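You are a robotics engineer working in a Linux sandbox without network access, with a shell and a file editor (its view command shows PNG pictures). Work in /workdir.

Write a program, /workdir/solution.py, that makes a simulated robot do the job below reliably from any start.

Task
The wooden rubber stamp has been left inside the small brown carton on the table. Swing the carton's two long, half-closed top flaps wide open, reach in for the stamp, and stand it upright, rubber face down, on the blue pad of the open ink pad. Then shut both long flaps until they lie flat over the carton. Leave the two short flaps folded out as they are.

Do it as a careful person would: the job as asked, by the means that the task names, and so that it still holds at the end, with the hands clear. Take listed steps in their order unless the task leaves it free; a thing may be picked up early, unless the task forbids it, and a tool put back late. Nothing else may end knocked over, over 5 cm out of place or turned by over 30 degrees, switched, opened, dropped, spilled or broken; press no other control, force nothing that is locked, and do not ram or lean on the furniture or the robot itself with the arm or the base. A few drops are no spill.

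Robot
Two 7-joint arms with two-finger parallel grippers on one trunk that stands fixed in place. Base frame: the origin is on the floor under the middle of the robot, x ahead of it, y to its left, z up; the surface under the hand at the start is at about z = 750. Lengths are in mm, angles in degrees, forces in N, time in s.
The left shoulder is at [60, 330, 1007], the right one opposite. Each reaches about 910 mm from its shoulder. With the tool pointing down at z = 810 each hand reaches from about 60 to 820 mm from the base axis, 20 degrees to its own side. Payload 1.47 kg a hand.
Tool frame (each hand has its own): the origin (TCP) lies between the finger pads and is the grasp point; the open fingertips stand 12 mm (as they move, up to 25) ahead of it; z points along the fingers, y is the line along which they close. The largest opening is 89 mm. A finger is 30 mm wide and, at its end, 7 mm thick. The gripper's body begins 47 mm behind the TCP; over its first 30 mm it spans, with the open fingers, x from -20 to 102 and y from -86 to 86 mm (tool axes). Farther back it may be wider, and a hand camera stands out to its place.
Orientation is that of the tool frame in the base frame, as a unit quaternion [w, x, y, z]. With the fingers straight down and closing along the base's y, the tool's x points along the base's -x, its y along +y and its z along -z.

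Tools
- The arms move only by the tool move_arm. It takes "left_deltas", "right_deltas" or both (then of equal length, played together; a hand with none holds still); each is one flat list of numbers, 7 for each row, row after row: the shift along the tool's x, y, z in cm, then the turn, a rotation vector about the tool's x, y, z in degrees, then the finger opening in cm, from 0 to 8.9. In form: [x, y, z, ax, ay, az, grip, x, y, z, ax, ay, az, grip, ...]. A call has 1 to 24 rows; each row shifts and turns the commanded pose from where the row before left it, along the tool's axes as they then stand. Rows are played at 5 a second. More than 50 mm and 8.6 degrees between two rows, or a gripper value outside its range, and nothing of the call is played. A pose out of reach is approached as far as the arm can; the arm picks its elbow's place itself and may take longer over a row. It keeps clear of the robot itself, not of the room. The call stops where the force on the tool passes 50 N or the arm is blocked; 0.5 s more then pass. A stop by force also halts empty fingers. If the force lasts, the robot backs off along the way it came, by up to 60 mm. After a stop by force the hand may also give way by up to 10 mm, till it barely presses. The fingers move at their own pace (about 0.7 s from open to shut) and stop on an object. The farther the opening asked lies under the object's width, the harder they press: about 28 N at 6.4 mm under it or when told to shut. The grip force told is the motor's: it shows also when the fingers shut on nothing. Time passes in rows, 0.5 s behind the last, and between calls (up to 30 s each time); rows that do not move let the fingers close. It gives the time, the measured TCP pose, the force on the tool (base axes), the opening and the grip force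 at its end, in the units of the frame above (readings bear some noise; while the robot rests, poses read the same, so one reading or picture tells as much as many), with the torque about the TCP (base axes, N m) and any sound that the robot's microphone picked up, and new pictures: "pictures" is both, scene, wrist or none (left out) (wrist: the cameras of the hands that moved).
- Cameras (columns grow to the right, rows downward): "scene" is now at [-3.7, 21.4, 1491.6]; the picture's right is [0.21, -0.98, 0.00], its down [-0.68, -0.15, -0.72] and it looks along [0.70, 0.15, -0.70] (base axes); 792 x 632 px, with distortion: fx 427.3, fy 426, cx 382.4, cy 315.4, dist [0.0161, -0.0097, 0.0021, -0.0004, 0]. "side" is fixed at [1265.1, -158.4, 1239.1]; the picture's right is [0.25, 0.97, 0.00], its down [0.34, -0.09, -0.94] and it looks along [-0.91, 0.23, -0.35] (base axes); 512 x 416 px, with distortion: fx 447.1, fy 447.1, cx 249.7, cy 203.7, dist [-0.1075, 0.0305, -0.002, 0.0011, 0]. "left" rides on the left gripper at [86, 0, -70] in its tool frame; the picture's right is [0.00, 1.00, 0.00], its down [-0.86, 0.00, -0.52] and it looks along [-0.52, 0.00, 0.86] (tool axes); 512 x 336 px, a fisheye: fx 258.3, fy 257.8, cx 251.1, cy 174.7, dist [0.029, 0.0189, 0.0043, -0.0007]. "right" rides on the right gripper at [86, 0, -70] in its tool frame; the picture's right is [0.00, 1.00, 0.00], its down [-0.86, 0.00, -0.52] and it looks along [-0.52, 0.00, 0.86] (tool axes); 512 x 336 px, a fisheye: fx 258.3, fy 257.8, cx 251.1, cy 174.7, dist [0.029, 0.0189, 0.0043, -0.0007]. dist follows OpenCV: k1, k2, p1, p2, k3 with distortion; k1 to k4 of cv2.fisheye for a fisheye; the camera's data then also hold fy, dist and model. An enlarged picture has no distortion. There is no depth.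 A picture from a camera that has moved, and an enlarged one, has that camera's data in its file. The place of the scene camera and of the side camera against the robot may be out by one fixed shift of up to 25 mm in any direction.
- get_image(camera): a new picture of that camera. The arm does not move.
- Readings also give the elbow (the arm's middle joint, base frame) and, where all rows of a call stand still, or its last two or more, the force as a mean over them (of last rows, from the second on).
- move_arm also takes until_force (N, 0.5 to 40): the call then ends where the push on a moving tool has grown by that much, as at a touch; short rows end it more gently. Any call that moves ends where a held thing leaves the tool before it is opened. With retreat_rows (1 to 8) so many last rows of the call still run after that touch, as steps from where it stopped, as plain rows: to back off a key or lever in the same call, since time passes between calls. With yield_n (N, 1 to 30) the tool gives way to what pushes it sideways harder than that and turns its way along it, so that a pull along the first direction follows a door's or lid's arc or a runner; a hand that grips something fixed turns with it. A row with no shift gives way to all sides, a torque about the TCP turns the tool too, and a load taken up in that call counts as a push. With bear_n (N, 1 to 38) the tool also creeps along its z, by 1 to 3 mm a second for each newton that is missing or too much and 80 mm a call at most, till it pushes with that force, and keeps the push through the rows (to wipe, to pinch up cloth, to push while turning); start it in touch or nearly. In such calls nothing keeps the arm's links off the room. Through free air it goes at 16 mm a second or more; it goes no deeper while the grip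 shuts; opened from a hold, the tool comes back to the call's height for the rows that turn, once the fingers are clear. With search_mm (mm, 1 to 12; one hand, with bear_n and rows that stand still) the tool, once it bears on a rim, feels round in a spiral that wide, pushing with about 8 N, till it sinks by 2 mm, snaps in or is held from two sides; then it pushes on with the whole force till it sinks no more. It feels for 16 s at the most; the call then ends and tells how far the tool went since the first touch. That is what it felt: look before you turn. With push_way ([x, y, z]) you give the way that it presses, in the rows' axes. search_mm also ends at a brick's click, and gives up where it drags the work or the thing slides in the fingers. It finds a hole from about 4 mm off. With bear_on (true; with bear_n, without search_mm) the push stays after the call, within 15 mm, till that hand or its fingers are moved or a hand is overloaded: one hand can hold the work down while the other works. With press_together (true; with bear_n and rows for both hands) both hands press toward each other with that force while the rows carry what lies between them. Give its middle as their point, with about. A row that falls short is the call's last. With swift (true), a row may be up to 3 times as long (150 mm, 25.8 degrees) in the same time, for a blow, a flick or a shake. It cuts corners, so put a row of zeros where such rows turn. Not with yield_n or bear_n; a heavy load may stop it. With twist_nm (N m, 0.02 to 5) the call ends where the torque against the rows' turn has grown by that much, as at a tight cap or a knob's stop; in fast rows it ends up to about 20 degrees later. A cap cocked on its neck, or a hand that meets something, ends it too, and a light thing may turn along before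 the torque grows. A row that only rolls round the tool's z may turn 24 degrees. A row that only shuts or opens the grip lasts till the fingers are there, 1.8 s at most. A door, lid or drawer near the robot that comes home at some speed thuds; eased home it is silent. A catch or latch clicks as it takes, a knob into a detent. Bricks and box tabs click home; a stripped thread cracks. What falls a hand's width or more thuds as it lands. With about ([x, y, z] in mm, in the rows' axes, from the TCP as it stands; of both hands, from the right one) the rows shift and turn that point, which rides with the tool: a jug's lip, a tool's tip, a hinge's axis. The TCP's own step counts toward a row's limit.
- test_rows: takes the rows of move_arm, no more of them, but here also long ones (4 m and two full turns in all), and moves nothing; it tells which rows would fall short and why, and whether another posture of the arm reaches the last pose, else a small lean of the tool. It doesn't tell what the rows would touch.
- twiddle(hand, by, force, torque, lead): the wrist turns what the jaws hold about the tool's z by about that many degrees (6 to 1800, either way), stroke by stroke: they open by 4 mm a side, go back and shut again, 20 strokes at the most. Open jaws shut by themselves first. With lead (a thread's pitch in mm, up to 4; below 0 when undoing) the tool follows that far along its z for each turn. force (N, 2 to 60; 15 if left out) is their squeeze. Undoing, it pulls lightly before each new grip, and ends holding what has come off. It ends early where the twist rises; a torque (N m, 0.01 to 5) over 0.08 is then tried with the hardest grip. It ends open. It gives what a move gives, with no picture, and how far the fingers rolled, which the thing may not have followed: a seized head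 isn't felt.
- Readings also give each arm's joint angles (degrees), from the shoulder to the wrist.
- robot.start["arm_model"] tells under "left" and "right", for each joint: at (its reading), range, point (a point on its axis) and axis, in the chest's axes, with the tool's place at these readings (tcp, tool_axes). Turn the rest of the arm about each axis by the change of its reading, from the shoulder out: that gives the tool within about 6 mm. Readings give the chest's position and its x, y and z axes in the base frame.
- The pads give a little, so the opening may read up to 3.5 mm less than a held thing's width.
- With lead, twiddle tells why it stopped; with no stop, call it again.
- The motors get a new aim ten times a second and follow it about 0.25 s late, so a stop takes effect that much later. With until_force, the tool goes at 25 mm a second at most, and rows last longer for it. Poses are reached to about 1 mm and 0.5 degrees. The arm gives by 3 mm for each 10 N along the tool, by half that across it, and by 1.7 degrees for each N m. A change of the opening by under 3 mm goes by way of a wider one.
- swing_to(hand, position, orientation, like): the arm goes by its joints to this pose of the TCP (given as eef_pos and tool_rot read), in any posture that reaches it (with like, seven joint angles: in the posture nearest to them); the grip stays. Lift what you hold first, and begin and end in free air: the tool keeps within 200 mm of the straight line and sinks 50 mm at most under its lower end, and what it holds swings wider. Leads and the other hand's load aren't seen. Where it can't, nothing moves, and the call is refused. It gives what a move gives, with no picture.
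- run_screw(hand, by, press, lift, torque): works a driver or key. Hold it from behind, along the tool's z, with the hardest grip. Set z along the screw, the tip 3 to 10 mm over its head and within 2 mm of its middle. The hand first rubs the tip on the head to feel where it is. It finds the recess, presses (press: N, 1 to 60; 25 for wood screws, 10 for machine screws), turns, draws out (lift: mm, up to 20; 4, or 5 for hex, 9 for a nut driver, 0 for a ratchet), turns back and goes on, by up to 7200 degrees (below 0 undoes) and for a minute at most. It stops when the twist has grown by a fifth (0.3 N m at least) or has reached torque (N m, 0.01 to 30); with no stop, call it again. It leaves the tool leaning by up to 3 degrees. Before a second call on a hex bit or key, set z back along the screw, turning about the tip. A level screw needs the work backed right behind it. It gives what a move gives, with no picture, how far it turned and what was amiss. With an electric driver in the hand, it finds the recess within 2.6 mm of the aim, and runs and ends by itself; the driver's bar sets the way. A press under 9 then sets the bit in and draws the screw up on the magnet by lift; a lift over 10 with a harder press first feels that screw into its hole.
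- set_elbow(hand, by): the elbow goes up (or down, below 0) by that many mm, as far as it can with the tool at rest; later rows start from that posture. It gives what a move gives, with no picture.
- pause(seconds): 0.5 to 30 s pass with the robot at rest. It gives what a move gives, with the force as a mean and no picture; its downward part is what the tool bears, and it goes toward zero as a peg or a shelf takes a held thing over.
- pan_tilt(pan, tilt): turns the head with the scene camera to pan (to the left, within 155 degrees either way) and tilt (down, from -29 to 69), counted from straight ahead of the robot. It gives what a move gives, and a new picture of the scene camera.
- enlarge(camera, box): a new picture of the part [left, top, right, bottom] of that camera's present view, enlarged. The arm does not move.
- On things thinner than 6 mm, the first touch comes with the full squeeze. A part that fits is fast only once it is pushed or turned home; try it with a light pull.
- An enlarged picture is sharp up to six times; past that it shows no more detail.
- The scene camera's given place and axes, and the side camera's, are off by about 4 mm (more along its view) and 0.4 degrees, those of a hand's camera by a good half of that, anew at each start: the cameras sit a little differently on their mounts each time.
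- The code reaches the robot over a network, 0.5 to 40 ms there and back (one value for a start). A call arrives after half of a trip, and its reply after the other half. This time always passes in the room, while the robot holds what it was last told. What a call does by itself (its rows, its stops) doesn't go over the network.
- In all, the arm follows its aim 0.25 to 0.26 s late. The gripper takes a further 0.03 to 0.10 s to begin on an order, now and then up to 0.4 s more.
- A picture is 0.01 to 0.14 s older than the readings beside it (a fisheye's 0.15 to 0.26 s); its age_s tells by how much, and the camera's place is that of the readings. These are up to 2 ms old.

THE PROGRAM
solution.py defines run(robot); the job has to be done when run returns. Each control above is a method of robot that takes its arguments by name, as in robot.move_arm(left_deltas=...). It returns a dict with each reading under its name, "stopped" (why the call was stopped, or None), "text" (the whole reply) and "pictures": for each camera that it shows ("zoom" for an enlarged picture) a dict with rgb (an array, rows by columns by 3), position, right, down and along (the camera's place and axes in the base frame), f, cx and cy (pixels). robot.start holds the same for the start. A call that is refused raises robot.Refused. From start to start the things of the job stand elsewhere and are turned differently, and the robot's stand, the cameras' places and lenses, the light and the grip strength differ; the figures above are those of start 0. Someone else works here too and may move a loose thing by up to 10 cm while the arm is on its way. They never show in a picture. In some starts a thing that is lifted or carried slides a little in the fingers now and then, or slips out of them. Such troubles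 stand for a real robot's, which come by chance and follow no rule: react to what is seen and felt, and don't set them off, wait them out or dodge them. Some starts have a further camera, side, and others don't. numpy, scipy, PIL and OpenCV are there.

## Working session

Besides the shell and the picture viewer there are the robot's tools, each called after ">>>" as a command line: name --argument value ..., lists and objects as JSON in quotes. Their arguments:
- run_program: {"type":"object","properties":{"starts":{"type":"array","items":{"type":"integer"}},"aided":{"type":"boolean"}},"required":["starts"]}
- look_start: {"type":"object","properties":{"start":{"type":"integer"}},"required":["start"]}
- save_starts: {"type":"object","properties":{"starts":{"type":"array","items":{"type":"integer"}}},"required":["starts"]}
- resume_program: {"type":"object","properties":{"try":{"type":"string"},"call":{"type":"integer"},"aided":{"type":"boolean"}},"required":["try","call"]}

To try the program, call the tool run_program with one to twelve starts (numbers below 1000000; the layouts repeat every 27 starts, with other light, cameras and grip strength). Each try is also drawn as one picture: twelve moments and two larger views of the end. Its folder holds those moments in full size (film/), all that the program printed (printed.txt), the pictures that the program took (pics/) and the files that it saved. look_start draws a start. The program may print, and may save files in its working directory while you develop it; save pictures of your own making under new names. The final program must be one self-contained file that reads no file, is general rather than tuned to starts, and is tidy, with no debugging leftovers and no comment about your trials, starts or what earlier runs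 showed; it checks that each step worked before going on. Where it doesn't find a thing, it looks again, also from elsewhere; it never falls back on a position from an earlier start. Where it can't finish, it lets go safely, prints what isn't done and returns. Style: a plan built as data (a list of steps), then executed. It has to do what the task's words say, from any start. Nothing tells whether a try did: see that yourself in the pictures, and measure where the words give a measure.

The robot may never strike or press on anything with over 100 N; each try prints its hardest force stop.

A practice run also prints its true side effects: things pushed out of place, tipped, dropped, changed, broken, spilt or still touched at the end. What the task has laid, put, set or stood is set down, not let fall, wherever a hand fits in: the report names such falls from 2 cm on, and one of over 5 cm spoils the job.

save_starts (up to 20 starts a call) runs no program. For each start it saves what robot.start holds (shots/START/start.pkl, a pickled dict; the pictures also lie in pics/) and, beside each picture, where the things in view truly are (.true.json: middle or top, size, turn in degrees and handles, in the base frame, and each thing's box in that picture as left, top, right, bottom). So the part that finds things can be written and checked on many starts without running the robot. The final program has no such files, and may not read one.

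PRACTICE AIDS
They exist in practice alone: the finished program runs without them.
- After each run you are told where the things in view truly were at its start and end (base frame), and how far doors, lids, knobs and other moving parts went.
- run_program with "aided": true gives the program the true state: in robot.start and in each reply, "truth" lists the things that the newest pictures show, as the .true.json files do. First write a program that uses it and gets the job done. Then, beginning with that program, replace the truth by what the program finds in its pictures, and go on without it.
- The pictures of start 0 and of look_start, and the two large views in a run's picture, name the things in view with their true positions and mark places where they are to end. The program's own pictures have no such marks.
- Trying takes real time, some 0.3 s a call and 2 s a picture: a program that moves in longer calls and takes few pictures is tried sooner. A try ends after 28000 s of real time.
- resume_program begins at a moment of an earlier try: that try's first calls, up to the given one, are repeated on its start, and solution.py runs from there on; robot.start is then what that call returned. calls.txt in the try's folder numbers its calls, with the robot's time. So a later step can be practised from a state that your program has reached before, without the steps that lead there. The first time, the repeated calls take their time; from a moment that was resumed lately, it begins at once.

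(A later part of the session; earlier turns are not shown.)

```bash
cd /workdir && cat dev/src/3_planning.py
```

```text
# ---------------------------------------------------------------------------------------------
# Planning: where the hand has room, and how to push a flap and hold the stamp

# The left shoulder, the wrist's place against the TCP, and its distances from the shoulder.
SHOULDER = np.array([60.0, 330.0, 1007.0])
WRIST_BEHIND, WRIST_ASIDE, LONGEST_REACH, SHORTEST_REACH = 247.0, 76.0, 632.0, 215.0
# The free space beyond which more is no gain, and how far a loose flap may be brushed aside.
AMPLE, GRAZE = 25.0, 9.0
# The fingers' opening on the way to the knob, and the angle past which a flap leans outward.
GRASP_OPENING, UPRIGHT = 48.0, 100.0
# The height from which a hand feels its way down onto a thing.
HOVER = 16.0


@dataclass(frozen=True)
class Room:
    """What the hand must keep off: modelled boxes, the heights of all else, and past bumps."""
    boxes: np.ndarray
    heights: HeightMap
    bumps: tuple = ()

    def misgiving(self, tools):
        """The cost of tool poses that are like those in which a hand has met something unseen."""
        count = sum((np.linalg.norm(place_of(tools) - place_of(bump), axis=-1) < 150)
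                    & (tools[:, :3, 2] @ bump[:3, 2] > 0.94) for bump in self.bumps)
        return np.where(count < 3, 3.0 * count, np.inf)

    def clearance(self, tools, parts, sweeps=0.0):
        """The free space, up to AMPLE, round parts in tool axes as each tool moves by its sweep."""
        placed, sweeps = tools[:, None] @ parts, np.broadcast_to(sweeps, place_of(tools).shape)
        skin = carry(parts, grid(*[(-1, 0, 1)] * 3)).reshape(-1, 3)
        points = carry(np.array([tools, moved(tools, sweeps)]), skin)
        free = (points[..., 2] - self.heights.at(points)).min((0, 2)).clip(None, AMPLE)
        low, high = bounds_of(placed, sweeps[:, None])
        for obstacle, least, most in zip(self.boxes, *bounds_of(self.boxes)):
            near = ((low < most + AMPLE) & (high > least - AMPLE)).all(-1)
            pose, part = np.nonzero(near & (free > 0)[:, None])
            np.minimum.at(free, pose, separation(placed[pose, part], obstacle, sweeps[pose]))
        return free


def crowding(clearance, least=3.0):
    """The cost of having only so much free space."""
    return np.where(clearance < least, np.inf, ((18 - clearance).clip(0) / 8) ** 2)


def strain(side, tools):
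    """The cost to an arm of taking these tool poses; infinite where they are out of reach."""
    along = tools[..., :3, 2]
    arm = place_of(tools) - WRIST_BEHIND * along - SHOULDER * (1, side, 1)
    ahead = (arm * along).sum(-1)
    aside = np.linalg.norm(arm - ahead[..., None] * along, axis=-1) - WRIST_ASIDE
    reach = np.hypot(ahead, aside)
    askew = wrap(heading_of(tools[..., :3, 0] + along) - heading_of(arm))
    across = (-side * tools[..., 1, 3] - 60).clip(0)
    cost = (((reach - 570).clip(0) / 30) ** 2 + ((330 - reach).clip(0) / 70) ** 2
            + (askew / 75) ** 2 + (across / 110) ** 2)
    return np.where((reach > LONGEST_REACH) | (reach < SHORTEST_REACH), np.inf, cost)


def camera_at(eye, target, heading=0.0):
    """The pose of a camera that looks at the target, with the heading at its picture's top."""
    along = unit(np.asarray(target, float) - eye)
    right = unit(np.cross(along, spin("z", heading)[:3, 0]))
    camera = shift(*eye)
    camera[:3, :3] = np.column_stack([right, np.cross(along, right), along])
    return camera


def plan_look(side, mount, points, room, parts, tool, shunned):
    """A pose near the tool's, away from shunned eyes, whose camera shows the points, or None."""
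    target = points.mean(0)
    leans = (0, 12, -12, 25, -25, 40)
    heading, lean, distance = grid(range(-150, 151, 30), leans, (290, 350, 410)).T
    eyes = place_of(shift(*target) @ spin("z", heading) @ spin("y", -lean) @ shift(0, 0, distance))
    cameras = np.array([camera_at(eye, target, way) for eye, way in zip(eyes, heading)])
    tools = cameras @ np.linalg.inv(mount)
    hidden = np.array([1 - in_sight(eye, points, room.boxes).mean() for eye in eyes])
    turn = np.array([np.linalg.norm(difference(tool, other)[1]) for other in tools])
    cost = (strain(side, tools) + crowding(room.clearance(tools, parts), 18) + 12 * hidden
            + ((lean + 4) / 24) ** 2 + (distance - 290) / 100 + (turn / 90) ** 2)
    for eye in shunned:
        cost += 8 * (np.linalg.norm(eyes - eye, axis=-1) < 90)
    return tools[cost.argmin()] if np.isfinite(cost.min()) else None


@dataclass(frozen=True)
class Push:
    """A way to swing a flap with shut fingers: from hover, through entry, along the arc."""
    cost: float
    side: int
    hover: np.ndarray
    entry: np.ndarray
    arc: np.ndarray


def finger_points():
    """Points along the edges of the shut fingers, in the tool's axes."""
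    edges = grid((-1, 1), (-1, 1), np.linspace(-1, 1, 30))
    return carry(hand_boxes(0)[:FINGER_BOXES], edges).reshape(-1, 3)


def touching(carton, flap, angle, turn, station, opening):
    """The tool pose, with the given turn, at which the fingers touch a flap near its free edge."""
    frame = carton.flap_frame(flap, angle)
    points = carry(turn, finger_points()) @ frame[:3, :3]
    overlap = np.interp(angle, (42, 90), (14.5, 20)) if opening else 24.0
    innermost = points[:, 1].max()
    depth = points[points[:, 1] > innermost - overlap, 2]
    local = (station * flap, overlap - FLAP_DEPTH - innermost,
             -depth.max() if opening else CARD - depth.min())
    return moved(turn, carry(frame, np.array([local]))[0])


def plan_push(carton, flap, goal, room, sides):
    """The best way for one of the hands to swing a flap, in a room without the long flaps.

    These give way, so that a graze against them only adds to the cost.
    """
    start = carton.angle(flap)
    opening = goal > start
    if opening or start < UPRIGHT:
        stances = [(0, 35), (0, 25), (0, 15), (0, 45), (60 * flap, 55), (90 * flap, 55)]
        stations = (-10, -55)
    else:
        stances = [(-heading * flap, tilt) for tilt in (55, 62) for heading in (60, 45, 75, 90)]
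        stations = (-15, -60, 30, 70)
    angles = np.linspace(start, goal, 2 + int(abs(goal - start) / 12))
    parts, pushes = hand_boxes(0), []
    other_flap = replace(room, boxes=carton.boxes[[FLAP_INDEX[-flap]]])
    for (rank, stance), (place, station) in product(enumerate(stances), enumerate(stations)):
        turn = tool_turn(carton.yaw + stance[0], stance[1])
        arc = np.array([touching(carton, flap, angle, turn, station, opening) for angle in angles])
        length, along = carton.frame[:3, 0], turn[:3, 2]
        across = unit(np.cross(length, along))
        outward = carton.flap_frame(flap, start)[:3, 2]
        if start < UPRIGHT and not opening:
            across = outward
        entry = moved(arc[0], 9 * across * np.sign(across @ outward) * (-1 if opening else 1))
        hover = moved(entry, -70 * along)
        tools = np.concatenate([subdivide([hover, entry], 20, 90), arc[angles > 15]])
        flaps = carton.flap_frame(flap, angles) @ LONG_FLAP
        off_flap = separation(arc[:, None] @ parts[FINGER_BOXES:], flaps[:, None]).min()
        off_flaps = min(off_flap, other_flap.clearance(tools, parts).min())
        cost = (0.3 * rank + 0.3 * place + crowding(room.clearance(tools, parts).min())
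                + crowding(off_flaps + GRAZE))
        pushes += [Push(cost + strain(side, tools).max() + (side != flap), side, hover, entry, arc)
                   for side in sides]
    best = min(pushes, key=lambda push: push.cost)
    if not np.isfinite(best.cost):
        raise Snag(f"no hand has room to swing the {HANDS[flap]} flap")
    return best


def off_block(holds, opening, sweeps=np.zeros(3)):
    """How far the hand stays from the stamp's block, for poses and sweeps in the stamp's axes."""
    parts = holds[:, None] @ hand_boxes(opening)
    return separation(parts, STAMP_BLOCK, sweeps[..., None, :]).min(1)


def knob_holds():
    """The ways to hold the knob, in the stamp's axes, that keep the hand off the block."""
    tilts = (*range(-130, -60, 10), *range(-60, 30, 15), *range(30, 131, 10))
    heading, skew, tilt = grid(range(0, 360, 10), (0, 15, -15), tilts).T
    holds = (shift(0, 0, KNOB_HEIGHT) @ spin("z", heading) @ spin("x", skew) @ tool_turn(0, tilt)
             @ shift(0, 0, -6))
    return holds[off_block(holds, 2 * KNOB_RADIUS) > 1]


HOLDS = knob_holds()


def holds_on(stamp):
    """The tool poses of all holds on a resting stamp, raised where the pads would touch ground."""
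    tools = stamp @ HOLDS
    ground = carry(stamp @ STAMP_BOXES[:2], CORNERS)[..., 2].min()
    pads = carry(tools[:, None] @ hand_boxes(2 * KNOB_RADIUS)[:2], CORNERS)
    lift = (ground + 3.5 - pads[..., 2].min((1, 2))).clip(0, 13)
    return moved(tools, lift[:, None] * UP)


def ways_out(tools):
    """For each tool pose two ways off a stamp, of three poses each: straight up, or back first."""
    back = -unit(tools[:, :3, 2] * (1, 1, 0))
    up = np.broadcast_to(UP, back.shape)
    offsets = np.array([[45 * up, 100 * up, 150 * up],
                        [50 * back + 22 * up, 105 * back + 22 * up, 110 * back + 90 * up]])
    return moved(tools[:, None, None], np.moveaxis(offsets, 2, 0))


def rate_holds(stamps, tools, room, slack=-4.0):
    """For tool poses at resting stamps: the costs, by hand, pose and way out.

    The slack is added to the free space round the stamp, which must not catch on a flap's edge.
    """
    stamps, ways = np.broadcast_to(stamps, tools.shape), ways_out(tools)
    tilt = np.degrees(np.arccos((-tools[:, 2, 2]).clip(-1, 1)))
    camera_below = (-tools[:, 2, 0]).clip(0)
    awkward = (((tilt - 28) / 30) ** 2 + 3 * camera_below + (6 * tools[:, 2, 1]) ** 2
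               + room.misgiving(tools))
    costs = np.array([np.maximum(strain(side, tools)[:, None], strain(side, ways[:, :, -1]))
                      for side in HANDS]) + awkward[:, None] + (0, 1)
    worth = np.flatnonzero((tilt < 75) & np.isfinite(costs).any((0, 2)))
    parts, free = hand_boxes(GRASP_OPENING), np.zeros((len(tools), 2))
    free[worth] = room.clearance(tools[worth], parts, HOVER * UP)[:, None]
    ends = place_of(ways) - place_of(tools)[:, None, None]
    sweeps = np.diff(ends, axis=2, prepend=0)
    for way, leg in product(range(2), range(3)):
        worth = np.flatnonzero(free[:, way] > 0)
        end, back = ends[worth, way, leg], -sweeps[worth, way, leg]
        round_stamp = room.clearance(moved(stamps[worth], end), STAMP_BOXES, back * (leg > 0))
        free[worth, way] = np.min([free[worth, way], round_stamp + slack,
                                   room.clearance(ways[worth, way, leg], parts, back)], 0)
    worth, way = np.nonzero(free > 0)
    into = np.linalg.inv(stamps[worth])
    holds, starts = into @ tools[worth], into @ ways[worth, way, 0]
    free[worth, way] *= off_block(holds, GRASP_OPENING, place_of(starts) - place_of(holds)) > 2
    return costs + crowding(free)


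def hold_costs(stamp, room):
    """The costs of the holds on a resting stamp, by hand and hold."""
    return rate_holds(stamp, holds_on(stamp), room).min(2)


def drags(stamp, goal, room):
    """Yields the cost, the hand, its pose and its pull, for ways to slide the stamp to a goal."""
    faces = carry(stamp @ STAMP_BLOCK, np.concatenate([np.eye(3), -np.eye(3)]))
    way, axis = np.append(goal - middle_of(stamp)[:2], 0), stamp[:3, 2]
    # A block that is to go first is pressed behind its edge, so that it doesn't roll over.
    contact = faces[faces[:, 2].argmax()] + 12 * max(0, -unit(way) @ axis) * axis
    if axis @ UP > 0.9:
        contact = knob_of(stamp) + KNOB_RADIUS * UP
    heading, skew, tilt = grid(range(0, 360, 15), range(-40, 41, 10), range(-20, 51, 10)).T
    turns = spin("z", heading) @ spin("x", skew) @ tool_turn(0, tilt)
    tips = carry(turns, grid((-15, 15), (-7, 7), [25]))
    touches = moved(turns, contact - np.average(tips, 1, np.exp(-tips[..., [2, 2, 2]])))
    way[:2] = goal - contact[:2]
    for length in (70, 45, 25):
        pull = unit(way) * min(length, np.linalg.norm(way))
        blocked = room.clearance(moved(stamp, pull / 2 + 8 * UP)[None], STAMP_BOXES, pull / 2) < -2
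        tools = moved(touches, np.array([[along * pull + height * UP]
                                         for along, height in grid((0, 1), range(0, 151, 50))]))
        free = np.min([room.clearance(stage, hand_boxes(0)) for stage in tools], 0)
        costs = (crowding(free) + (tilt ** 2 + skew ** 2) / 900 + np.linalg.norm(way) / 50
                 + length * np.where(blocked, 0.5, -0.1))
        for side in HANDS:
            total = costs + strain(side, tools).max(0)
            yield total.min(), side, touches[total.argmin()], pull


def plan_drag(stamp, goals, room):
    """The hand, its pose with shut fingertips on the stamp, and a pull toward one of the goals."""
    options = chain.from_iterable(drags(stamp, goal, room) for goal in goals)
    cost, *drag = min(options, key=itemgetter(0), default=[np.inf])
    if not np.isfinite(cost):
        raise Snag("no hand has room to get at the stamp")
    return drag


class Route:
    """The places to put the stamp next: on the pad, or on a free spot to take a new hold there."""
    REGRIP, SAG = 9.0, 4.0
    ASKEW = np.array([0, 10, -10, 18, -18] * 2)

    def __init__(self, pad, spots, room):
        self.room, self.spots = room, spots
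        self.stands = pad @ spin("z", self.ASKEW + np.repeat([0, 180], 5))
        self.blemishes = (self.ASKEW / 10) ** 2

    @cached_property
    def finishing(self):
        """The costs of standing the stamp on the pad, by hand and hold."""
        return np.min([hold_costs(stand, self.room) + blemish
                       for stand, blemish in zip(self.stands, self.blemishes)], 0)

    @cached_property
    def detours(self):
        """The poses on free spots, the cost from each on, and the cost from each hold on."""
        centred = [moved(pose, -middle_of(pose) * (1, 1, 0)) for pose in POSTURES.values()]
        rests = np.array([shift(*spot, TABLE) @ spin("z", yaw) @ pose
                          for spot, yaw, pose in product(self.spots, range(0, 360, 45), centred)])
        costs, from_hold = np.array([hold_costs(rest, self.room) for rest in rests]), self.finishing
        for _ in range(3):
            from_rest = self.REGRIP + (costs + from_hold).min((1, 2))
            from_hold = np.minimum(from_hold, (costs + from_rest[:, None, None]).min(0))
        return rests, from_rest, from_hold

    def take(self, stamp):
        """The hand, the tool pose and the way out with which to pick the stamp up, or None."""
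        tools = holds_on(stamp)
        picking = rate_holds(stamp, tools, self.room, slack=6)
        costs = picking + self.finishing[..., None]
        if self.spots and costs.min() > picking.min() + self.REGRIP:
            costs = picking + self.detours[2][..., None]
        if not np.isfinite(costs).any():
            return None
        hand, hold, way = np.unravel_index(costs.argmin(), costs.shape)
        return list(HANDS)[hand], tools[hold], ways_out(tools)[hold, way]

    def put(self, side, held):
        """The stamp's pose and the way in, for a stamp that is held so in the tool's axes."""
        def best_of(stamps, onward):
            aloft = moved(stamps, self.SAG * UP)
            tools = aloft @ np.linalg.inv(held)
            costs = rate_holds(aloft, tools, self.room)[list(HANDS).index(side)] + onward[:, None]
            place, way = np.unravel_index(costs.argmin(), costs.shape)
            return costs.min(), stamps[place], ways_out(tools)[place, way]

        options = [best_of(self.stands, self.blemishes)]
        if self.spots and options[0][0] > self.REGRIP:
            options.append(best_of(*self.detours[:2]))
        cost, stamp, way = min(options, key=itemgetter(0))
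        if not np.isfinite(cost):
            raise Snag("there is no room to put the stamp down as it is held")
        return stamp, way
```

```bash
cd /workdir && cat dev/src/4_robot.py
```

```text
# ---------------------------------------------------------------------------------------------
# The robot

MOST_ROWS = 24
# An arm's easy posture: the elbow up, the wrist high in front, the hand's camera looking down.
EASY_JOINTS = (20, -40, -8, 138, -7, 50)
EASY_WRIST = np.array([370.0, 300.0, 1320.0])
LOOKING_DOWN = tool_turn(0, 31)
LOWEST_ELBOW = 1150.0


def easy_pose(side, tool):
    """The tool so turned, with the wrist high in front of its shoulder."""
    return moved(tool, EASY_WRIST * (1, side, 1) + WRIST_BEHIND * tool[:3, 2] - place_of(tool))


class Arms:
    """Moves the hands to poses in the base frame and keeps their latest readings."""

    def __init__(self, robot):
        self.robot, self.readings = robot, robot.start
        self.openings = {side: WIDEST for side in HANDS}
        self.bumps = ()

    def pose(self, side):
        w, x, y, z = self.readings[f"{HANDS[side]}_tool_rot"]
        pose = shift(*self.readings[f"{HANDS[side]}_eef_pos"])
        pose[:3, :3] = Rotation.from_quat([x, y, z, w]).as_matrix()
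        return pose

    def width(self, side):
        return self.readings[f"{HANDS[side]}_gripper_width"]

    def boxes(self):
        """Both hands as they stand."""
        return np.concatenate([self.pose(side) @ hand_boxes(self.width(side)) for side in HANDS])

    def _rows(self, side, poses):
        """The argument of move_arm that leads a hand from the first pose through the others."""
        rows = []
        for a, b in zip(poses, poses[1:]):
            offset, turn = difference(a, b)
            rows += [*offset @ a[:3, :3] / 10, *turn, self.openings[side] / 10]
        return {f"{HANDS[side]}_deltas": [float(value) for value in rows]}

    def reaches(self, side, path):
        """Whether the arm can follow the path from its present posture."""
        picks = np.unique(np.linspace(0, len(path) - 1, MOST_ROWS).round().astype(int))
        rows = self._rows(side, [self.pose(side), *np.array(path)[picks]])
        return "short" not in self.robot.test_rows(**rows)["text"]

    def follow(self, paths, stride=40.0, **options):
        """Moves each hand along its path, in step. Returns why they stopped early, or None."""
        paths = {side: subdivide([self.pose(side), *path, path[-1]], stride, min(7.0, stride / 2))
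                 for side, path in paths.items()}
        shares = np.linspace(0, 1, max(map(len, paths.values())))
        for first in range(0, len(shares), MOST_ROWS):
            rows, ends = {}, {}
            for side, path in paths.items():
                part = path[(shares[first:first + MOST_ROWS] * (len(path) - 1)).round().astype(int)]
                rows.update(self._rows(side, [self.pose(side), *part]))
                ends[side] = part[-1]
            self.readings = self.robot.move_arm(**rows, pictures="none", **options)
            if self.readings["stopped"]:
                return self.readings["stopped"]
            if any(differ(end, self.pose(side), 8, 3) for side, end in ends.items()):
                return "the hand fell short of its aim"
        return None

    def move(self, paths, stride=40.0, **options):
        """Follows paths on which nothing is expected to stop the hands."""
        trouble = self.follow(paths, stride, **options)
        if trouble:
            self.bumps += tuple(map(self.pose, paths))
            raise Snag(trouble)

    @contextmanager
    def reaching_in(self, side, way):
        """Takes the hand in along a way out, and back out from wherever it has got to."""
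        def depth(poses):
            return np.linalg.norm(place_of(poses) - place_of(way[-1]), axis=-1)

        try:
            self.move({side: way[-2::-1]}, 20, until_force=5)
            yield
        finally:
            self.follow({side: way[depth(way) <= depth(self.pose(side))]}, 22)

    def bear_down(self, side, tool):
        """Lowers the hand to about this pose, until it or what it holds bears lightly."""
        self.move({side: [moved(tool, HOVER * UP)]}, 15, until_force=3)
        if not self.follow({side: [moved(tool, -13 * UP)]}, 3, until_force=2.5):
            raise Snag("there was nothing to bear on")

    def grip(self, side, opening):
        """Opens or shuts the fingers where the hand stands."""
        if opening != self.openings[side]:
            self.openings[side] = opening
            self.follow({side: [self.pose(side)]})

    def twisted(self, side):
        """Whether the arm has wound itself far from its easy posture."""
        joints = self.readings[f"{HANDS[side]}_joint angles"]
        return abs(joints[2]) > 60 or abs(joints[4]) > 90 or joints[5] < 0 or abs(joints[6]) > 120

    def raise_elbow(self, side):
        """Keeps the forearm off tall things when the elbow has swung out and down."""
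        if self.readings[f"{HANDS[side]}_elbow"][2] < LOWEST_ELBOW:
            self.readings = self.robot.set_elbow(hand=HANDS[side], by=130)

    def swing(self, side, tool, roll=0.0):
        """Goes by the joints to a pose high over the table, in the easiest posture for it."""
        x, y, z, w = Rotation.from_matrix(tool[:3, :3]).as_quat().tolist()
        self.readings = self.robot.swing_to(hand=HANDS[side], position=place_of(tool).tolist(),
                                            orientation=[w, x, y, z], like=[*EASY_JOINTS, roll])
        if self.readings["stopped"]:
            raise Snag(self.readings["stopped"])

    def _crossing(self, side, target, room, parts):
        """The lowest path to the target that rises, passes over all in its way, and sinks."""
        start = self.pose(side)
        for level in np.arange(min(start[2, 3], target[2, 3]), RIM + 320, 15):
            ends = [moved(pose, max(0, level - pose[2, 3]) * UP) for pose in (start, target)]
            if room.clearance(subdivide(ends, 15, 8), parts).min() >= 18:
                return [*ends, target]
        raise Snag("there is no free way for the hand")

    def travel(self, side, target, room, load=NO_BOXES, then=()):
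        """Goes through free air to the target, in a posture that can also do the path 'then'."""
        def change_posture(turn, roll):
            self.follow({side: self._crossing(side, easy_pose(side, self.pose(side)), room, parts)})
            if self.pose(side)[2, 3] > RIM + 160:
                with suppress(self.robot.Refused):
                    self.swing(side, easy_pose(side, turn), roll)

        parts = np.concatenate([hand_boxes(self.width(side)), load])
        if self.twisted(side):
            change_posture(LOOKING_DOWN, 0.0)
        for roll in (0.0, 140.0, -140.0, None):
            path = self._crossing(side, target, room, parts)
            if self.reaches(side, [*path, *then]):
                self.move({side: path})
                return self.raise_elbow(side)
            if roll is None:
                raise Snag(f"the {HANDS[side]} arm can't reach there")
            change_posture(target, roll)


class Cameras:
    """Takes pictures, and works out where a hand must be for its camera to see a place."""

    def __init__(self, robot, arms):
        self.robot, self.arms = robot, arms
        self.first = {name: View(picture, arms.boxes())
                      for name, picture in robot.start["pictures"].items()}
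        self.mounts = {side: np.linalg.inv(arms.pose(side)) @ self.first[name].pose
                       for side, name in HANDS.items()}

    def from_hands(self, sides=tuple(HANDS)):
        """New wide pictures from the hands."""
        return [View(self.robot.get_image(camera=name)["pictures"][name], self.arms.boxes())
                for name in map(HANDS.get, sides)]

    def from_head(self, pan, tilt):
        """A new picture from the head, turned so."""
        reply = self.robot.pan_tilt(pan=pan, tilt=tilt)
        return View(reply["pictures"]["scene"], self.arms.boxes())

    def close_up(self, side, points):
        """An enlarged picture of the part of a hand camera's view that holds the points."""
        lens = self.first[HANDS[side]]
        here = self.arms.pose(side) @ self.mounts[side]
        pixels = lens.project(carry(lens.pose @ np.linalg.inv(here), points.reshape(-1, 3)))
        low = pixels.min(0).clip(0, lens.size - 60)
        high = pixels.max(0).clip(low + 60, lens.size)
        reply = self.robot.enlarge(camera=HANDS[side], box=[int(v) for v in (*low, *high)])
        return View(reply["pictures"]["zoom"], self.arms.boxes())
```

```bash
cd /workdir && cat dev/src/5_steps.py
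```

```text
# ---------------------------------------------------------------------------------------------
# What is known of the things, and how more is found out

# The height and the places (for the left hand) from which the hands look over the table.
WATCH_HEIGHT = 1200.0
LOOKOUTS = ((540, 300), (600, 160), (600, 480), (420, 160))
# How far round a place the stamp is sought in one picture, and how far in all.
CLOSE_REACH, WIDE_REACH, FARTHEST_ROLL = 60.0, 120.0, 450.0
# What the first search is for: a carton with half-shut flaps, anywhere round the table's middle.
SOUGHT_CARTON = Carton(*np.mean(WORK_AREA, 1), yaw=0.0, left=45.0, right=45.0)


def has_moved(before, after, length, angle):
    """Whether two poses differ by that much, for a thing that looks the same from behind."""
    return all(differ(before, after @ spin("z", turn), length, angle) for turn in (0, 180))


class Job:
    """The places of carton, ink pad and stamp as last seen, and the means to see them anew."""

    def __init__(self, robot):
        self.arms = Arms(robot)
        self.cameras = Cameras(robot, self.arms)
        self.heights = HeightMap()
        self.carton = self.pad = self.stamp = None
        self.holder = self.held = None
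        self.last_places = []
        self.was_set_down = False
        self.doubted = {}

    def room(self, side=None, flaps=True, stamp=True):
        """What a hand must keep off, with or without the long flaps and the resting stamp."""
        boxes = [NO_BOXES]
        if self.carton:
            boxes.append(self.carton.boxes if flaps else self.carton.frame @ CARTON_BODY)
        if self.pad is not None:
            boxes.append([self.pad @ PAD_CASE])
        if stamp and self.stamp is not None:
            boxes.append(self.stamp @ STAMP_BOXES)
        if side:
            boxes.append(self.arms.pose(-side) @ hand_boxes(self.arms.width(-side)))
        return Room(np.concatenate(boxes), self.heights, self.arms.bumps)

    def free_spots(self):
        return self.heights.free_spots(self.carton, self.pad)

    def stamp_inside(self):
        return within(self.carton.frame, middle_of(self.stamp)[None], CARTON_HALF).all()

    def load(self, side):
        """The boxes of what a hand holds, in its own axes."""
        return self.held @ STAMP_BOXES if side == self.holder else NO_BOXES

    def in_turn(self, sides=tuple(HANDS)):
        """The hands in an order that frees each one's way home: the one farther across first."""
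        middle = self.carton.y if self.carton else 0.0
        return sorted(sides, key=lambda side: side * (self.arms.pose(side)[1, 3] - middle))

    def aim_camera(self, side, eye, target):
        """Takes an empty hand, with its fingers open, to where its camera has this view."""
        tool = camera_at(np.array(eye, float), target) @ np.linalg.inv(self.cameras.mounts[side])
        if differ(self.arms.pose(side), tool, 25, 10):
            self.arms.travel(side, tool, self.room(side), self.load(side))
        if side != self.holder:
            self.arms.grip(side, WIDEST)

    def watch(self, side, beyond=-np.inf):
        """Parks a hand high on its own side of the carton, at least so far out, facing it."""
        x = min(self.carton.x - 40, 590)
        y = side * min(max(side * self.carton.y + 175, beyond), 600)
        self.aim_camera(side, (x, y, WATCH_HEIGHT), (x, y - side * 60, RIM))

    def go(self, side, tool, then=(), alone=True):
        """Takes a hand through free air to a pose, once the other hand has made way."""
        farthest = max(-side * (pose @ shift(0, 0, back))[1, 3]
                       for pose in (tool, *then) for back in (0, -WRIST_BEHIND))
        _, y, z = place_of(self.arms.pose(-side))
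        if alone and (-side * y < farthest + 190 or z < RIM + 150):
            self.watch(-side, farthest + 290)
        self.arms.travel(side, tool, self.room(side), self.load(side), then)

    def close_ups(self, middle, core, reach):
        """Yields two enlarged pictures of all within reach of a place, with its core unhidden."""
        side = self.holder or (LEFT if middle[1] > self.pad_divide() else RIGHT)
        points = middle + lattice(*np.outer(core, (-1, 1)), 15).reshape(-1, 3)
        around = middle + CORNERS * (reach, reach, 30)
        parts = np.concatenate([hand_boxes(WIDEST), hand_boxes(0), self.load(side)])
        shunned = []
        for _ in range(2):
            tool = plan_look(side, self.cameras.mounts[side], points, self.room(stamp=False),
                             parts, self.arms.pose(side), shunned)
            if tool is None:
                return
            self.go(side, tool)
            if side != self.holder:
                self.arms.grip(side, WIDEST)
            view = self.cameras.close_up(side, around).past(self.arms.pose(side) @ self.load(side))
            shunned.append(view.eye)
            yield view

    def pad_divide(self):
        """The y that parts the hands' fields; the hand on the pad's side gets the carton too."""
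        if self.pad is None:
            return 0.0
        return self.carton.y + (-1 if self.pad[1, 3] > self.carton.y else 1) * CARTON_WIDTH / 2

    def sweep(self):
        """Yields new wide pictures of the table, from one pair of lookouts after another."""
        for x, y in LOOKOUTS:
            for side in self.in_turn():
                self.aim_camera(side, (x, side * y, WATCH_HEIGHT), (x, side * y, TABLE))
            yield self.cameras.from_hands()
        yield [self.cameras.from_head(pan, 48) for pan in (-25, 25)]

    def see_carton(self, flaps=tuple(HANDS)):
        """Measures the carton from both sides, searching if need be, and returns those views."""
        sweep = self.sweep()
        while True:
            if self.carton:
                for side in self.in_turn():
                    self.watch(side)
                views = self.cameras.from_hands()
                carton = fit_carton(views, self.carton, flaps)
                if carton:
                    self.carton = carton
                    return views
            views = next(sweep, None)
            if views is None:
                raise Snag("the carton isn't seen")
            self.carton = spot_carton(views, self.carton or SOUGHT_CARTON, 400) or self.carton

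    def check_carton(self):
        """Makes sure, from where the hands are, that the carton still stands where it did."""
        before = self.carton
        self.carton = fit_carton(self.cameras.from_hands(), before, ()) or before
        if has_moved(before.frame, self.carton.frame, 10, 3):
            raise Snag("the carton has moved")

    def doubt(self, thing, pose):
        """Breaks off for a fresh look at a thing, unless one has already borne this pose out."""
        earlier, self.doubted[thing] = self.doubted.get(thing), pose
        if earlier is None or has_moved(earlier, pose, 10, 12):
            raise Snag(f"the {thing} isn't seen where it was")

    def pad_in(self, view, pad):
        """The pad as a view shows it at about that pose, past carton and stamp, or None."""
        stamp = NO_BOXES if self.stamp is None else self.stamp @ STAMP_BOXES
        return fit_pad(view.past(np.concatenate([self.carton.boxes, stamp])), pad)

    def pad_stayed(self, view):
        """Whether a view shows the pad where it was."""
        pad = self.pad_in(view, self.pad)
        return pad is not None and not has_moved(self.pad, pad, 7, 8)

    def see_pad(self, overviews=()):
        """Measures the pad from close by: where it was, else wherever something like it shows."""
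        def leads():
            yield self.pad
            for views in chain([overviews], self.sweep()):
                yield spot_pad([view.past(self.carton.boxes) for view in views], WORK_AREA)

        for lead in (lead for lead in leads() if lead is not None):
            for view in self.close_ups(place_of(lead), (40, 40), 160):
                pad = self.pad_in(view, lead)
                if pad is None or has_moved(lead, pad, 7, 8):
                    pad = spot_pad([view.past(self.carton.boxes)], square_round(lead[:2, 3], 130))
                    pad = None if pad is None else self.pad_in(view, pad)
                if pad is not None:
                    self.pad = pad
                    return
        raise Snag("the ink pad isn't seen")

    def stamp_leads(self):
        """Yields places for the stamp: its last ones, then on or under flaps and on the table."""
        def distance(lead):
            return min(np.linalg.norm((lead - origin)[:2]) for origin in origins)

        origins = self.last_places or [place_of(self.carton.frame) + 30 * UP]
        yield from origins
        self.see_carton()
        visited = []
        leads = [np.append(ground[:2, 3], level + 26)
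                 for ground, _ in self.carton.grounds for level in (ground[2, 3], TABLE)]
        for views in self.sweep():
            leads += [blob for view in views for blob in
                      spot_blobs(view.past(self.carton.boxes), "brown", WORK_AREA, TABLE + 20, 45)]
            for lead in sorted(leads, key=distance):
                if (distance(lead) < FARTHEST_ROLL and self.heights.at(lead) < lead[2]
                        and all(np.linalg.norm(lead - other) > 45 for other in visited)):
                    visited.append(lead)
                    yield lead

    def sightings(self, lead, reach):
        """Yields likeness, pose and view of all like the stamp near a place, also from closer."""
        grounds = [(self.pad, PAD_HALF + 5), (shift(0, 0, TABLE), np.array([np.inf, np.inf])),
                   *self.carton.grounds]
        for view in self.close_ups(lead, (reach / 2, 30), reach + 20):
            likeness, stamp = find_stamp(view, lead, reach, grounds, self.carton.boxes)
            if likeness > LIKELY:
                yield likeness, stamp, view
                if reach > CLOSE_REACH:
                    yield from self.sightings(middle_of(stamp), CLOSE_REACH)

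    def see_stamp(self):
        """Measures the resting stamp; a faint sighting counts once another view bears it out."""
        self.stamp, earlier = None, []
        for lead in self.stamp_leads():
            for likeness, stamp, view in self.sightings(lead, WIDE_REACH):
                if likeness > CERTAIN or any(
                        differ(eye, view.pose, 60, 30) and not has_moved(other, stamp, 8, 15)
                        for other, eye in earlier):
                    self.stamp, self.last_places = stamp, [middle_of(stamp)]
                    return view
                earlier.append((stamp, view.pose))
        raise Snag("the stamp isn't seen")


# ---------------------------------------------------------------------------------------------
# The steps

# Angles of the long flaps.
WIDE_OPEN, OPEN_ENOUGH, FOLDED_IN, FLAT_ENOUGH = 167.0, 155.0, 72.0, 6.0


def survey(job):
    """Brings the arms into their working posture and finds the carton, the pad and the rest."""
    for side in HANDS:
        job.arms.swing(side, easy_pose(side, LOOKING_DOWN))
    views = [*job.cameras.first.values(), *job.cameras.from_hands()]
    job.carton = spot_carton(views, SOUGHT_CARTON, 400)
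    views += job.see_carton()
    job.see_pad(views)
    views += job.cameras.from_hands([LEFT if job.pad[1, 3] > job.carton.y else RIGHT])
    by_hand = [view for view in views if view.picture.get("model") == "fisheye"]
    job.heights.carve(by_hand, job.carton, job.pad)


def swing_flaps(job, flaps, goal):
    """Pushes long flaps to the goal angle with shut fingers, one hand to a flap, all at once."""
    arms, pushes = job.arms, {}
    for flap in flaps:
        sides = HANDS if len(flaps) == 1 else [flap]
        push = plan_push(job.carton, flap, goal, job.room(flaps=False), sides)
        pushes[push.side] = push
    for side in job.in_turn(pushes):
        push = pushes[side]
        arms.grip(side, 0)
        job.go(side, push.hover, then=[push.entry, *push.arc], alone=len(pushes) == 1)
    job.check_carton()
    try:
        arms.move({side: [push.entry] for side, push in pushes.items()}, 15, until_force=4)
        if goal > 0:
            arms.follow({side: push.arc for side, push in pushes.items()}, 10, until_force=3)
        else:
            arms.move({side: push.arc[:-1] for side, push in pushes.items()}, 10, until_force=3)
            arms.follow({side: [push.arc[-1], moved(push.arc[-1], -7 * UP)]
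                         for side, push in pushes.items()}, 2, until_force=3.5)
        for flap in flaps:
            job.carton = job.carton.with_angle(flap, goal)
    finally:
        arms.follow({side: [arms.pose(side) @ shift(0, 0, -70)] for side in pushes}, 25)


def flaps_between(job, least, most):
    """The long flaps that stand within these angles, the wider open one first."""
    flaps = sorted(HANDS, key=job.carton.angle, reverse=True)
    return [flap for flap in flaps if least <= job.carton.angle(flap) <= most]


def open_flap(job):
    """Swings the next long flap wide open."""
    swing_flaps(job, flaps_between(job, 0, OPEN_ENOUGH)[:1], WIDE_OPEN)


def shut_flap(job):
    """Folds open flaps in together, lest the empty carton tip; else presses one flap down."""
    folded_out = flaps_between(job, UPRIGHT, FLAP_LIMIT)
    if folded_out:
        swing_flaps(job, folded_out, FOLDED_IN)
    else:
        swing_flaps(job, flaps_between(job, FLAT_ENOUGH, UPRIGHT)[-1:], 0.0)


def has_slipped(job):
    """Whether the held stamp has left the fingers; if so, notes where to look for it."""
    side = job.holder
    if job.arms.width(side) > NECK_RADIUS:
        return False
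    job.holder = None
    job.last_places.insert(0, np.append(job.arms.pose(side)[:2, 3], TABLE + 20))
    return True


def drag_stamp(job):
    """Presses lightly on the stamp's block and slides it toward a place with more room."""
    arms, middle = job.arms, middle_of(job.stamp)
    if job.stamp_inside():
        ends = carry(job.carton.frame, grid((-20, 20), [0], [0]))[:, :2]
        goals = [max(ends, key=lambda end: np.linalg.norm(end - middle[:2]))]
    else:
        goals = job.free_spots()
    side, touch, pull = plan_drag(job.stamp, goals, job.room(stamp=False))
    arms.grip(side, 0)
    job.go(side, moved(touch, 150 * UP), then=[touch, moved(touch, pull)])
    try:
        arms.bear_down(side, touch)
        for pose in subdivide([arms.pose(side), moved(arms.pose(side), pull)], 15, 1):
            arms.move({side: [pose]}, 4, bear_n=3, push_way=(-pose[2, :3]).tolist())
    finally:
        arms.follow({side: [moved(arms.pose(side), 150 * UP)]}, 25)


def make_room(job):
    """Swings flaps out of the way, wide open or else up and in; failing that, drags the stamp."""
    if job.stamp_inside():
        flaps, goal = flaps_between(job, 0, OPEN_ENOUGH)[:1], WIDE_OPEN
    else:
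        flaps, goal = flaps_between(job, UPRIGHT, FLAP_LIMIT), FOLDED_IN
    if flaps and knob_of(job.stamp)[2] < RIM:
        swing_flaps(job, flaps, goal)
    else:
        drag_stamp(job)
    job.see_carton()


def pick_stamp(job, side, tool, way):
    """Takes the stamp by its knob, and makes sure on the way down that it is still there."""
    def look_again():
        view = job.cameras.close_up(side, middle_of(job.stamp) + 50 * CORNERS)
        stamp = track_stamp(view, job.stamp, job.carton.boxes)
        if stamp is not None:
            return stamp
        if in_sight(view.eye, carry(job.stamp @ STAMP_BOXES[[0, 2]], 0.6 * CORNERS),
                    job.carton.boxes).all():
            job.doubt("stamp", job.stamp)
        return job.stamp

    arms = job.arms
    job.go(side, way[-1], then=[*way[::-1], tool])
    arms.grip(side, GRASP_OPENING)
    if job.stamp_inside():
        job.check_carton()
    look_again()
    with arms.reaching_in(side, way):
        stamp = look_again()
        approach = moved(np.array([way[0], tool]), knob_of(stamp) - knob_of(job.stamp))
        arms.move({side: approach}, 10, until_force=4)
        arms.grip(side, 0)
        if abs(arms.width(side) - 2 * KNOB_RADIUS) > 6:
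            arms.grip(side, GRASP_OPENING)
            raise Snag("the fingers missed the knob")
        job.holder, job.held = side, np.linalg.inv(arms.pose(side)) @ stamp
        job.stamp, job.was_set_down = None, False


def check_grip(job):
    """Makes sure that the stamp is still between the fingers."""
    if has_slipped(job):
        raise Snag("the stamp has slipped out")


def check_aim(job, stamp):
    """Measures how the stamp sits in the fingers, and that the pad it is meant for has stayed."""
    check_grip(job)
    side, before = job.holder, job.held
    tool = job.arms.pose(side)
    view = job.cameras.close_up(side, carry(tool @ before, CORNERS * (65, 65, 40) + 20 * UP))
    seen = fit_held_stamp([view], tool @ before, tool, job.carton.boxes)
    if seen is not None:
        job.held = np.linalg.inv(tool) @ seen
    if has_moved(before, job.held, 12, 10):
        raise Snag("the stamp has slid in the fingers")
    if (within(job.pad, place_of(stamp)[None], PAD_HALF).all()
            and not job.pad_stayed(view.past(tool @ job.load(side)))):
        job.doubt("ink pad", job.pad)


def set_down(job, stamp, way):
    """Lowers the held stamp into this pose until it bears, lets go and draws the hand back."""
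    arms, side = job.arms, job.holder
    job.go(side, way[-1], then=[*way[::-1], stamp @ np.linalg.inv(job.held)])
    check_grip(job)
    with arms.reaching_in(side, way):
        check_aim(job, stamp)
        arms.bear_down(side, stamp @ np.linalg.inv(job.held))
        check_grip(job)
        arms.grip(side, GRASP_OPENING + 4)
        job.holder, job.last_places = None, [middle_of(stamp)]
        job.stamp, job.was_set_down = stamp, True


def move_stamp(job):
    """Takes the stamp to the pad, or to a free spot if it needs a new hold for that."""
    route = Route(job.pad, job.free_spots(), job.room(stamp=False))
    if not job.holder:
        grasp = route.take(job.stamp)
        if grasp is None:
            return make_room(job)
        pick_stamp(job, *grasp)
    check_grip(job)
    set_down(job, *route.put(job.holder, job.held))


def look_at_stamp(job):
    """Measures the stamp unless it is held, and the pad unless that can wait."""
    if job.holder and not has_slipped(job):
        job.see_pad()
        return
    view = job.see_stamp()
    if not job.stamp_inside() and not job.pad_stayed(view):
        job.see_pad()


def stamp_stands(job):
    """Whether the stamp was set down, and stands upright with all its face on the blue pad."""
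    return (job.was_set_down and job.stamp[2, 2] > 0.98
            and within(job.pad, carry(job.stamp @ STAMP_FACE, CORNERS), PAD_HALF - 4).all())


def let_go(job):
    """Lowers the held stamp until it bears, on a free spot if there is one, and leaves it there."""
    arms, side = job.arms, job.holder
    for spot in job.free_spots():
        with suppress(Snag):
            aside = spot - middle_of(arms.pose(side) @ job.held)[:2]
            job.go(side, moved(arms.pose(side), (*aside, 0)))
            break
    above = arms.pose(side)
    arms.follow({side: [moved(above, (TABLE - above[2, 3]) * UP)]}, 10, until_force=3)
    arms.grip(side, GRASP_OPENING)
    job.holder = None
    arms.move({side: [above]}, 20)


def hands_clear(job):
    """Whether both hands are well above all that stands on the table."""
    return all(job.arms.pose(side)[2, 3] > RIM + 150 for side in HANDS)


def raise_hands(job):
    """Lifts low hands straight up."""
    for side in HANDS:
        hand = job.arms.pose(side)
        job.arms.move({side: [moved(hand, max(0, RIM + 170 - hand[2, 3]) * UP)]})


@dataclass(frozen=True)
class Step:
    """A goal: look, and while the goal isn't met, act and look again."""
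    goal: str
    met: Callable
    act: Callable
    look: Callable = None
    attempts: int = 8


PLAN = [
    Step("find the carton and the ink pad", lambda job: job.heights.bare.any(), survey),
    Step("swing both long flaps wide open", lambda job: not flaps_between(job, 0, OPEN_ENOUGH),
         open_flap, Job.see_carton),
    Step("stand the stamp on the ink pad", stamp_stands, move_stamp, look_at_stamp, attempts=14),
    Step("shut both long flaps", lambda job: not flaps_between(job, FLAT_ENOUGH, FLAP_LIMIT),
         shut_flap, Job.see_carton),
    Step("leave the stamp standing on the ink pad", stamp_stands, move_stamp, look_at_stamp),
]
WIND_UP = [
    Step("let go of the stamp", lambda job: not job.holder, let_go),
    Step("take the hands clear", hands_clear, raise_hands),
]


def carry_out(step, job, setbacks):
    """Works at a step until its goal is met, and tells whether it is."""
    for attempt in range(step.attempts + 1):
        try:
            if step.look:
                step.look(job)
            if step.met(job):
                return True
            if attempt < step.attempts:
                step.act(job)
        except setbacks as setback:
            print(f"{step.goal}: {setback}")
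    return False


def run(robot):
    """Carries out the plan as far as it succeeds, winds up, and tells what is left undone."""
    succeeds = partial(carry_out, job=Job(robot), setbacks=(Snag, robot.Refused))
    undone = list(dropwhile(succeeds, PLAN))
    undone += [step for step in WIND_UP if not succeeds(step)]
    print(f"Not done: {'; '.join(step.goal for step in undone)}." if undone else "Done.")
```

```bash
cd /workdir && cat dev/replay.py; cat dev/build.py; cat dev/aid.py; cat dev/ed.py; cat dev/t_neg.py
```

```text
import sys,pickle,glob,time
sys.path.insert(0,'/workdir/dev')
import lib
from lib import *
from tile import tile
np.set_printoptions(precision=1,suppress=True,linewidth=200)
def rich(a):
    if isinstance(a,dict) and 'view' in a:
        p=dict(a['view']); p['rgb']=cv2.imdecode(p['rgb'],1); return View(p,a['fg'])
    if isinstance(a,dict) and 'carton' in a: return Carton(*a['carton'])
    if isinstance(a,list): return [rich(x) for x in a]
    return a
def events(fn,pattern='*'):
    for f in sorted(glob.glob(f'/workdir/runs/{pattern}/ev.pkl')):
        for k,e in enumerate(pickle.load(open(f,'rb'))['ev']):
            if e['fn']==fn: yield f.split('/')[-2]+':%d'%k,e
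def event(tag):
    r,k=tag.split(':'); return pickle.load(open(f'/workdir/runs/{r}/ev.pkl','rb'))['ev'][int(k)]
def perr(r,t):
    return min((difference(t,r@spin('z',a)) for a in (0,180)),key=lambda e:np.linalg.norm(e[1]))
def draw(view,items,text='',gain=1.0,scale=1):
    im=(view.picture['rgb'][...,::-1]*gain).clip(0,255).astype(np.uint8).copy()
    im[view.unhidden==0]=(im[view.unhidden==0]*0.7+(60,0,0)).astype(np.uint8)
    im=cv2.resize(im,None,fx=scale,fy=scale,interpolation=cv2.INTER_CUBIC)
    for model,values,col,screens in items:
        p=view.project(model.strokes(values,view.eye))[::2][model.visible(view,values,screens)]
        for u in (p+.5)*scale-.5: cv2.circle(im,tuple(int(x) for x in u.round()),1,col,-1)
    cv2.putText(im,text,(4,14),0,.5,(0,255,255),1); return im
"""python3 dev/build.py [aid|log|lib] ['{faults}'] : writes solution.py (with the dev aid appended if asked) and dev/lib.py"""
import sys,glob,pickle,os
src=''.join(open(f).read() for f in sorted(glob.glob('/workdir/dev/src/[0-9]_*.py')))
open('/workdir/dev/lib.py','w').write(src)
if len(sys.argv)>1 and sys.argv[1]!='lib':
    src+='\n\nMODE=%r\n'%sys.argv[1]+open('/workdir/dev/aid.py').read()
if len(sys.argv)>2:
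    faults=eval(sys.argv[2])
    for s in list(faults):
        p=f'/workdir/shots/{s}/start.pkl'
        if os.path.exists(p):
            st=pickle.load(open(p,'rb')); faults[int(round(sum(st['left_eef_pos'])*10+sum(st['right_eef_pos'])*10))]=faults[s]
    src+='\nFAULTS=%r\n'%faults+open('/workdir/dev/inject.py').read()
if len(sys.argv)<2 or sys.argv[1]!='lib':
    open('/workdir/solution.py','w').write(src)
print(len(src.splitlines()),'lines')
# ---- development aid (never part of the final program)
import pickle, time, traceback
np.set_printoptions(precision=1, suppress=True, linewidth=250)
_LOG = open('log.txt', 'w'); _EV = []; _T = {}; _S = {'n': 0, 'clock': 0, 'moves': []}
def _say(*a): print(*a, file=_LOG, flush=True)
def _note(d):
    for t in d.get('truth') or []:
        _T[t['name'] + ('T' if 'top' in t else '')] = dict(t, n=_S['n'])
    if 'clock' in d: _S['clock'] = d['clock']
    if 'left_eef_pos' in d: _S['last'] = d
def _tcarton():
    if 'small carton back flap' not in _T or 'small carton front flap' not in _T: return None
    b, f = _T['small carton back flap'], _T['small carton front flap']
    k = b if b['n'] >= f['n'] else f; s = 1 if k is b else -1
    ax = np.array(k['axis']); yaw = wrap(heading_of(ax), 180)
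    c = np.array(k['pivot']) - s * 90 * spin('z', yaw)[:3, 1]
    return Carton(c[0], c[1], yaw, b['now'], f['now'])
def _tpad():
    if 'ink padT' not in _T: return None
    return shift(*_T['ink padT']['top']) @ spin('z', _T['ink padT']['yaw'])
def _tstamp():
    t = _T.get('rubber stamp')
    if not t: return None
    k = np.array(t['handles'][0]); z = unit(k - np.array(t['centre']))
    if t.get('tilt', 0) < 1: z = UP
    x = spin('z', t['yaw'])[:3, 0]; x = unit(x - (x @ z) * z)
    p = shift(*(k - KNOB_HEIGHT * z)); p[:3, :3] = np.column_stack([x, np.cross(z, x), z]); return p
def _desc(t):
    a = t[:3, 2]; return '%s h%d t%d' % (t[:3, 3].round().astype(int), heading_of(t[:3, 0] + a), np.degrees(np.arccos(-a[2].clip(-1, 1))))
class _Proxy:
    def __init__(s, r): s._r = r; s.start = r.start; s.Refused = r.Refused; _note(r.start)
    def __getattr__(s, name):
        def call(**kw):
            before = {k: v for k, v in _T.items()}
            try: d = getattr(s._r, name)(**kw)
            except s._r.Refused as e: _say('  REFUSED', name, e); raise
            _S['n'] += 1; _note(d)
            if name == 'test_rows':
                if 'short' in d['text']: _say('  test:', d['text'][:200])
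            elif 'left_eef_pos' in d:
                h = kw.get('hand') or ('left' if 'left_deltas' in kw else 'right')
                w, x, y, z = d[h + '_tool_rot']; p = shift(*d[h + '_eef_pos']); p[:3, :3] = Rotation.from_quat([x, y, z, w]).as_matrix()
                extra = ''
                st = _T.get('rubber stamp')
                if st and st['n'] == _S['n'] and np.linalg.norm(np.array(st['handles'][0]) - p[:3, 3]) < 30:
                    l = np.linalg.inv(p) @ _tstamp(); extra = ' knob%s ax%s tilt %s' % (knob_of(l), (l[:3, 2] * 100).round(), st.get('tilt'))
                snd = [l for l in d['text'].splitlines() if 'sound' in l or 'heard' in l]
                _say(' ', _S['n'], '%.0fs' % d['clock'], name[:5], h[0], _desc(p), 'w%.1f' % d[h + '_gripper_width'], 'F%.1f' % np.linalg.norm(d[h + '_ft_force']),
                     'J', np.round(d[h + '_joint angles']).astype(int), 'e%d' % d[h + '_elbow'][2], (d['stopped'] or '')[:90] + extra, *snd)
            for k in ('rubber stamp', 'ink padT', 'small carton back flap'):
                key = {'rubber stamp': 'centre', 'ink padT': 'top'}.get(k, 'pivot')
                if k in before and np.linalg.norm(np.subtract(before[k][key], _T[k][key])) > 4 and not (k == 'rubber stamp' and _S.get('job') and _S['job'].holder):
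                    _say('  MOVED', k, before[k][key], _T[k][key], _T[k].get('yaw'), _T[k].get('tilt'), 'since', before[k]['n'])
            return d
        return call
def _plain(a):
    if isinstance(a, View):
        pic = dict(a.picture); pic['rgb'] = cv2.imencode('.png', pic['rgb'])[1]
        return {'view': pic, 'fg': a.foreground}
    if isinstance(a, Carton): return {'carton': a.values}
    if isinstance(a, (list, tuple)): return [_plain(x) for x in a]
    return a
def _perr(r, t):
    if r is None or t is None: return 'None' if r is None else 'no truth'
    o = min((difference(t, r @ spin('z', a)) for a in (0, 180)), key=lambda e: np.linalg.norm(e[1]))
    return '%s %s' % o
def _wrap(name, truth):
    real = globals()[name]
    def f(*a):
        t0 = time.process_time(); r = r0 = real(*a); t = truth(); dt = time.process_time() - t0
        q = ''
        if name == 'find_stamp': q, r = 'q%.2f' % r0[0], r0[1]
        _EV.append({'fn': name, 'n': _S['n'], 'args': _plain(a), 'result': _plain(r), 'truth': _plain(t), 'raw': dict(_T)})
        if name == 'fit_carton': err = (r and t and r.values - t.values, t and t.values) if t else r and r.values
        else: err = _perr(r, t) if t is not None else (None if r is None else _desc(r))
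        _say(' ', name, len(_EV) - 1, 'err', err, q, '%.1fs' % dt)
        return r0
    globals()[name] = f
_wrap('fit_carton', _tcarton); _wrap('fit_pad', _tpad); _wrap('find_stamp', _tstamp); _wrap('track_stamp', _tstamp); _wrap('fit_held_stamp', _tstamp)
_print = print
def print(*a, **k):
    if 'file' in k: return _print(*a, **k)
    _say('>>', *a); _print(*a)
_carry_out, _run = carry_out, run
def carry_out(step, job, **a):
    _S['job'] = job; _say('==', step.goal); return _carry_out(step, job, **a)
def run(robot):
    try: _run(_Proxy(robot))
    except Exception:
        _say(traceback.format_exc()); _print(traceback.format_exc()[-600:])
    finally:
        job = _S.get('job')
        pickle.dump({'ev': _EV, 'tops': job and job.heights.tops, 'bare': job and job.heights.bare}, open('ev.pkl', 'wb'))
        c = _tcarton(); _say('END', _S['clock'], c and c.values, _T.get('rubber stamp'), _T.get('ink padT'), 'cpu %.0f' % time.process_time(), 'rss', __import__('resource').getrusage(0).ru_maxrss >> 10)
def edit(p,pairs):
    p='/workdir/dev/src/'+p if '/' not in p else p
    s=open(p).read()
    for a,b in pairs:
        if isinstance(a,tuple):
            i=s.index(a[0]); j=s.index(a[1],i) if a[1] else len(s)
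            s=s[:i]+b+s[j:]
        else:
            assert s.count(a)==1,(s.count(a),a)
            s=s.replace(a,b)
    open(p,'w').write(s)
from replay import *
import inspect
src=inspect.getsource(lib.find_stamp).replace('return stamp if likeness > 0.26 else None','return likeness,stamp'); exec(src,lib.__dict__)
def parts(v,st,screens):
    m=StampModel(st); z=np.zeros(6); s,seen=v.support(m.strokes(z,v.eye),0.7); seen=seen*m.visible(v,z,screens); n=36
    return (s*seen)[:-n].sum()/(seen[:-n].sum()+3),(s*seen)[-n:].sum()/(seen[-n:].sum()+3),seen[:-n].sum(),seen[-n:].sum()
k0=int(sys.argv[1]); last=None
for i,(tag,e) in enumerate(events('find_stamp','01[1236]*')):
    if i%2!=k0 or e['truth'] is None: continue
    if tag.startswith('016_start') and int(tag.split(':')[1])>26: continue
    a=rich(e['args']); v=a[0]; t=e['truth']; a[3]=[(f,h+16*(f[2,3]>800)) for f,h in a[3]]
    q,st=lib.find_stamp(*a)
    line='%-22s r%3d '%(tag,a[2])
    if st is not None: line+='q%.2f err%4.0f b%.2f r%.2f n%d,%d'%(q,np.linalg.norm(knob_of(st)-knob_of(t)),*parts(v,st,a[4]))
    vv=v.past(t@STAMP_BOXES@np.diag([1.3,1.4,1.3,1]))
    q,st=lib.find_stamp(vv,a[1],125,*a[3:])
    if st is not None: line+='  | neg q%.2f b%.2f r%.2f n%d,%d'%(q,*parts(vv,st,a[4]))
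    print(line,flush=True)
```

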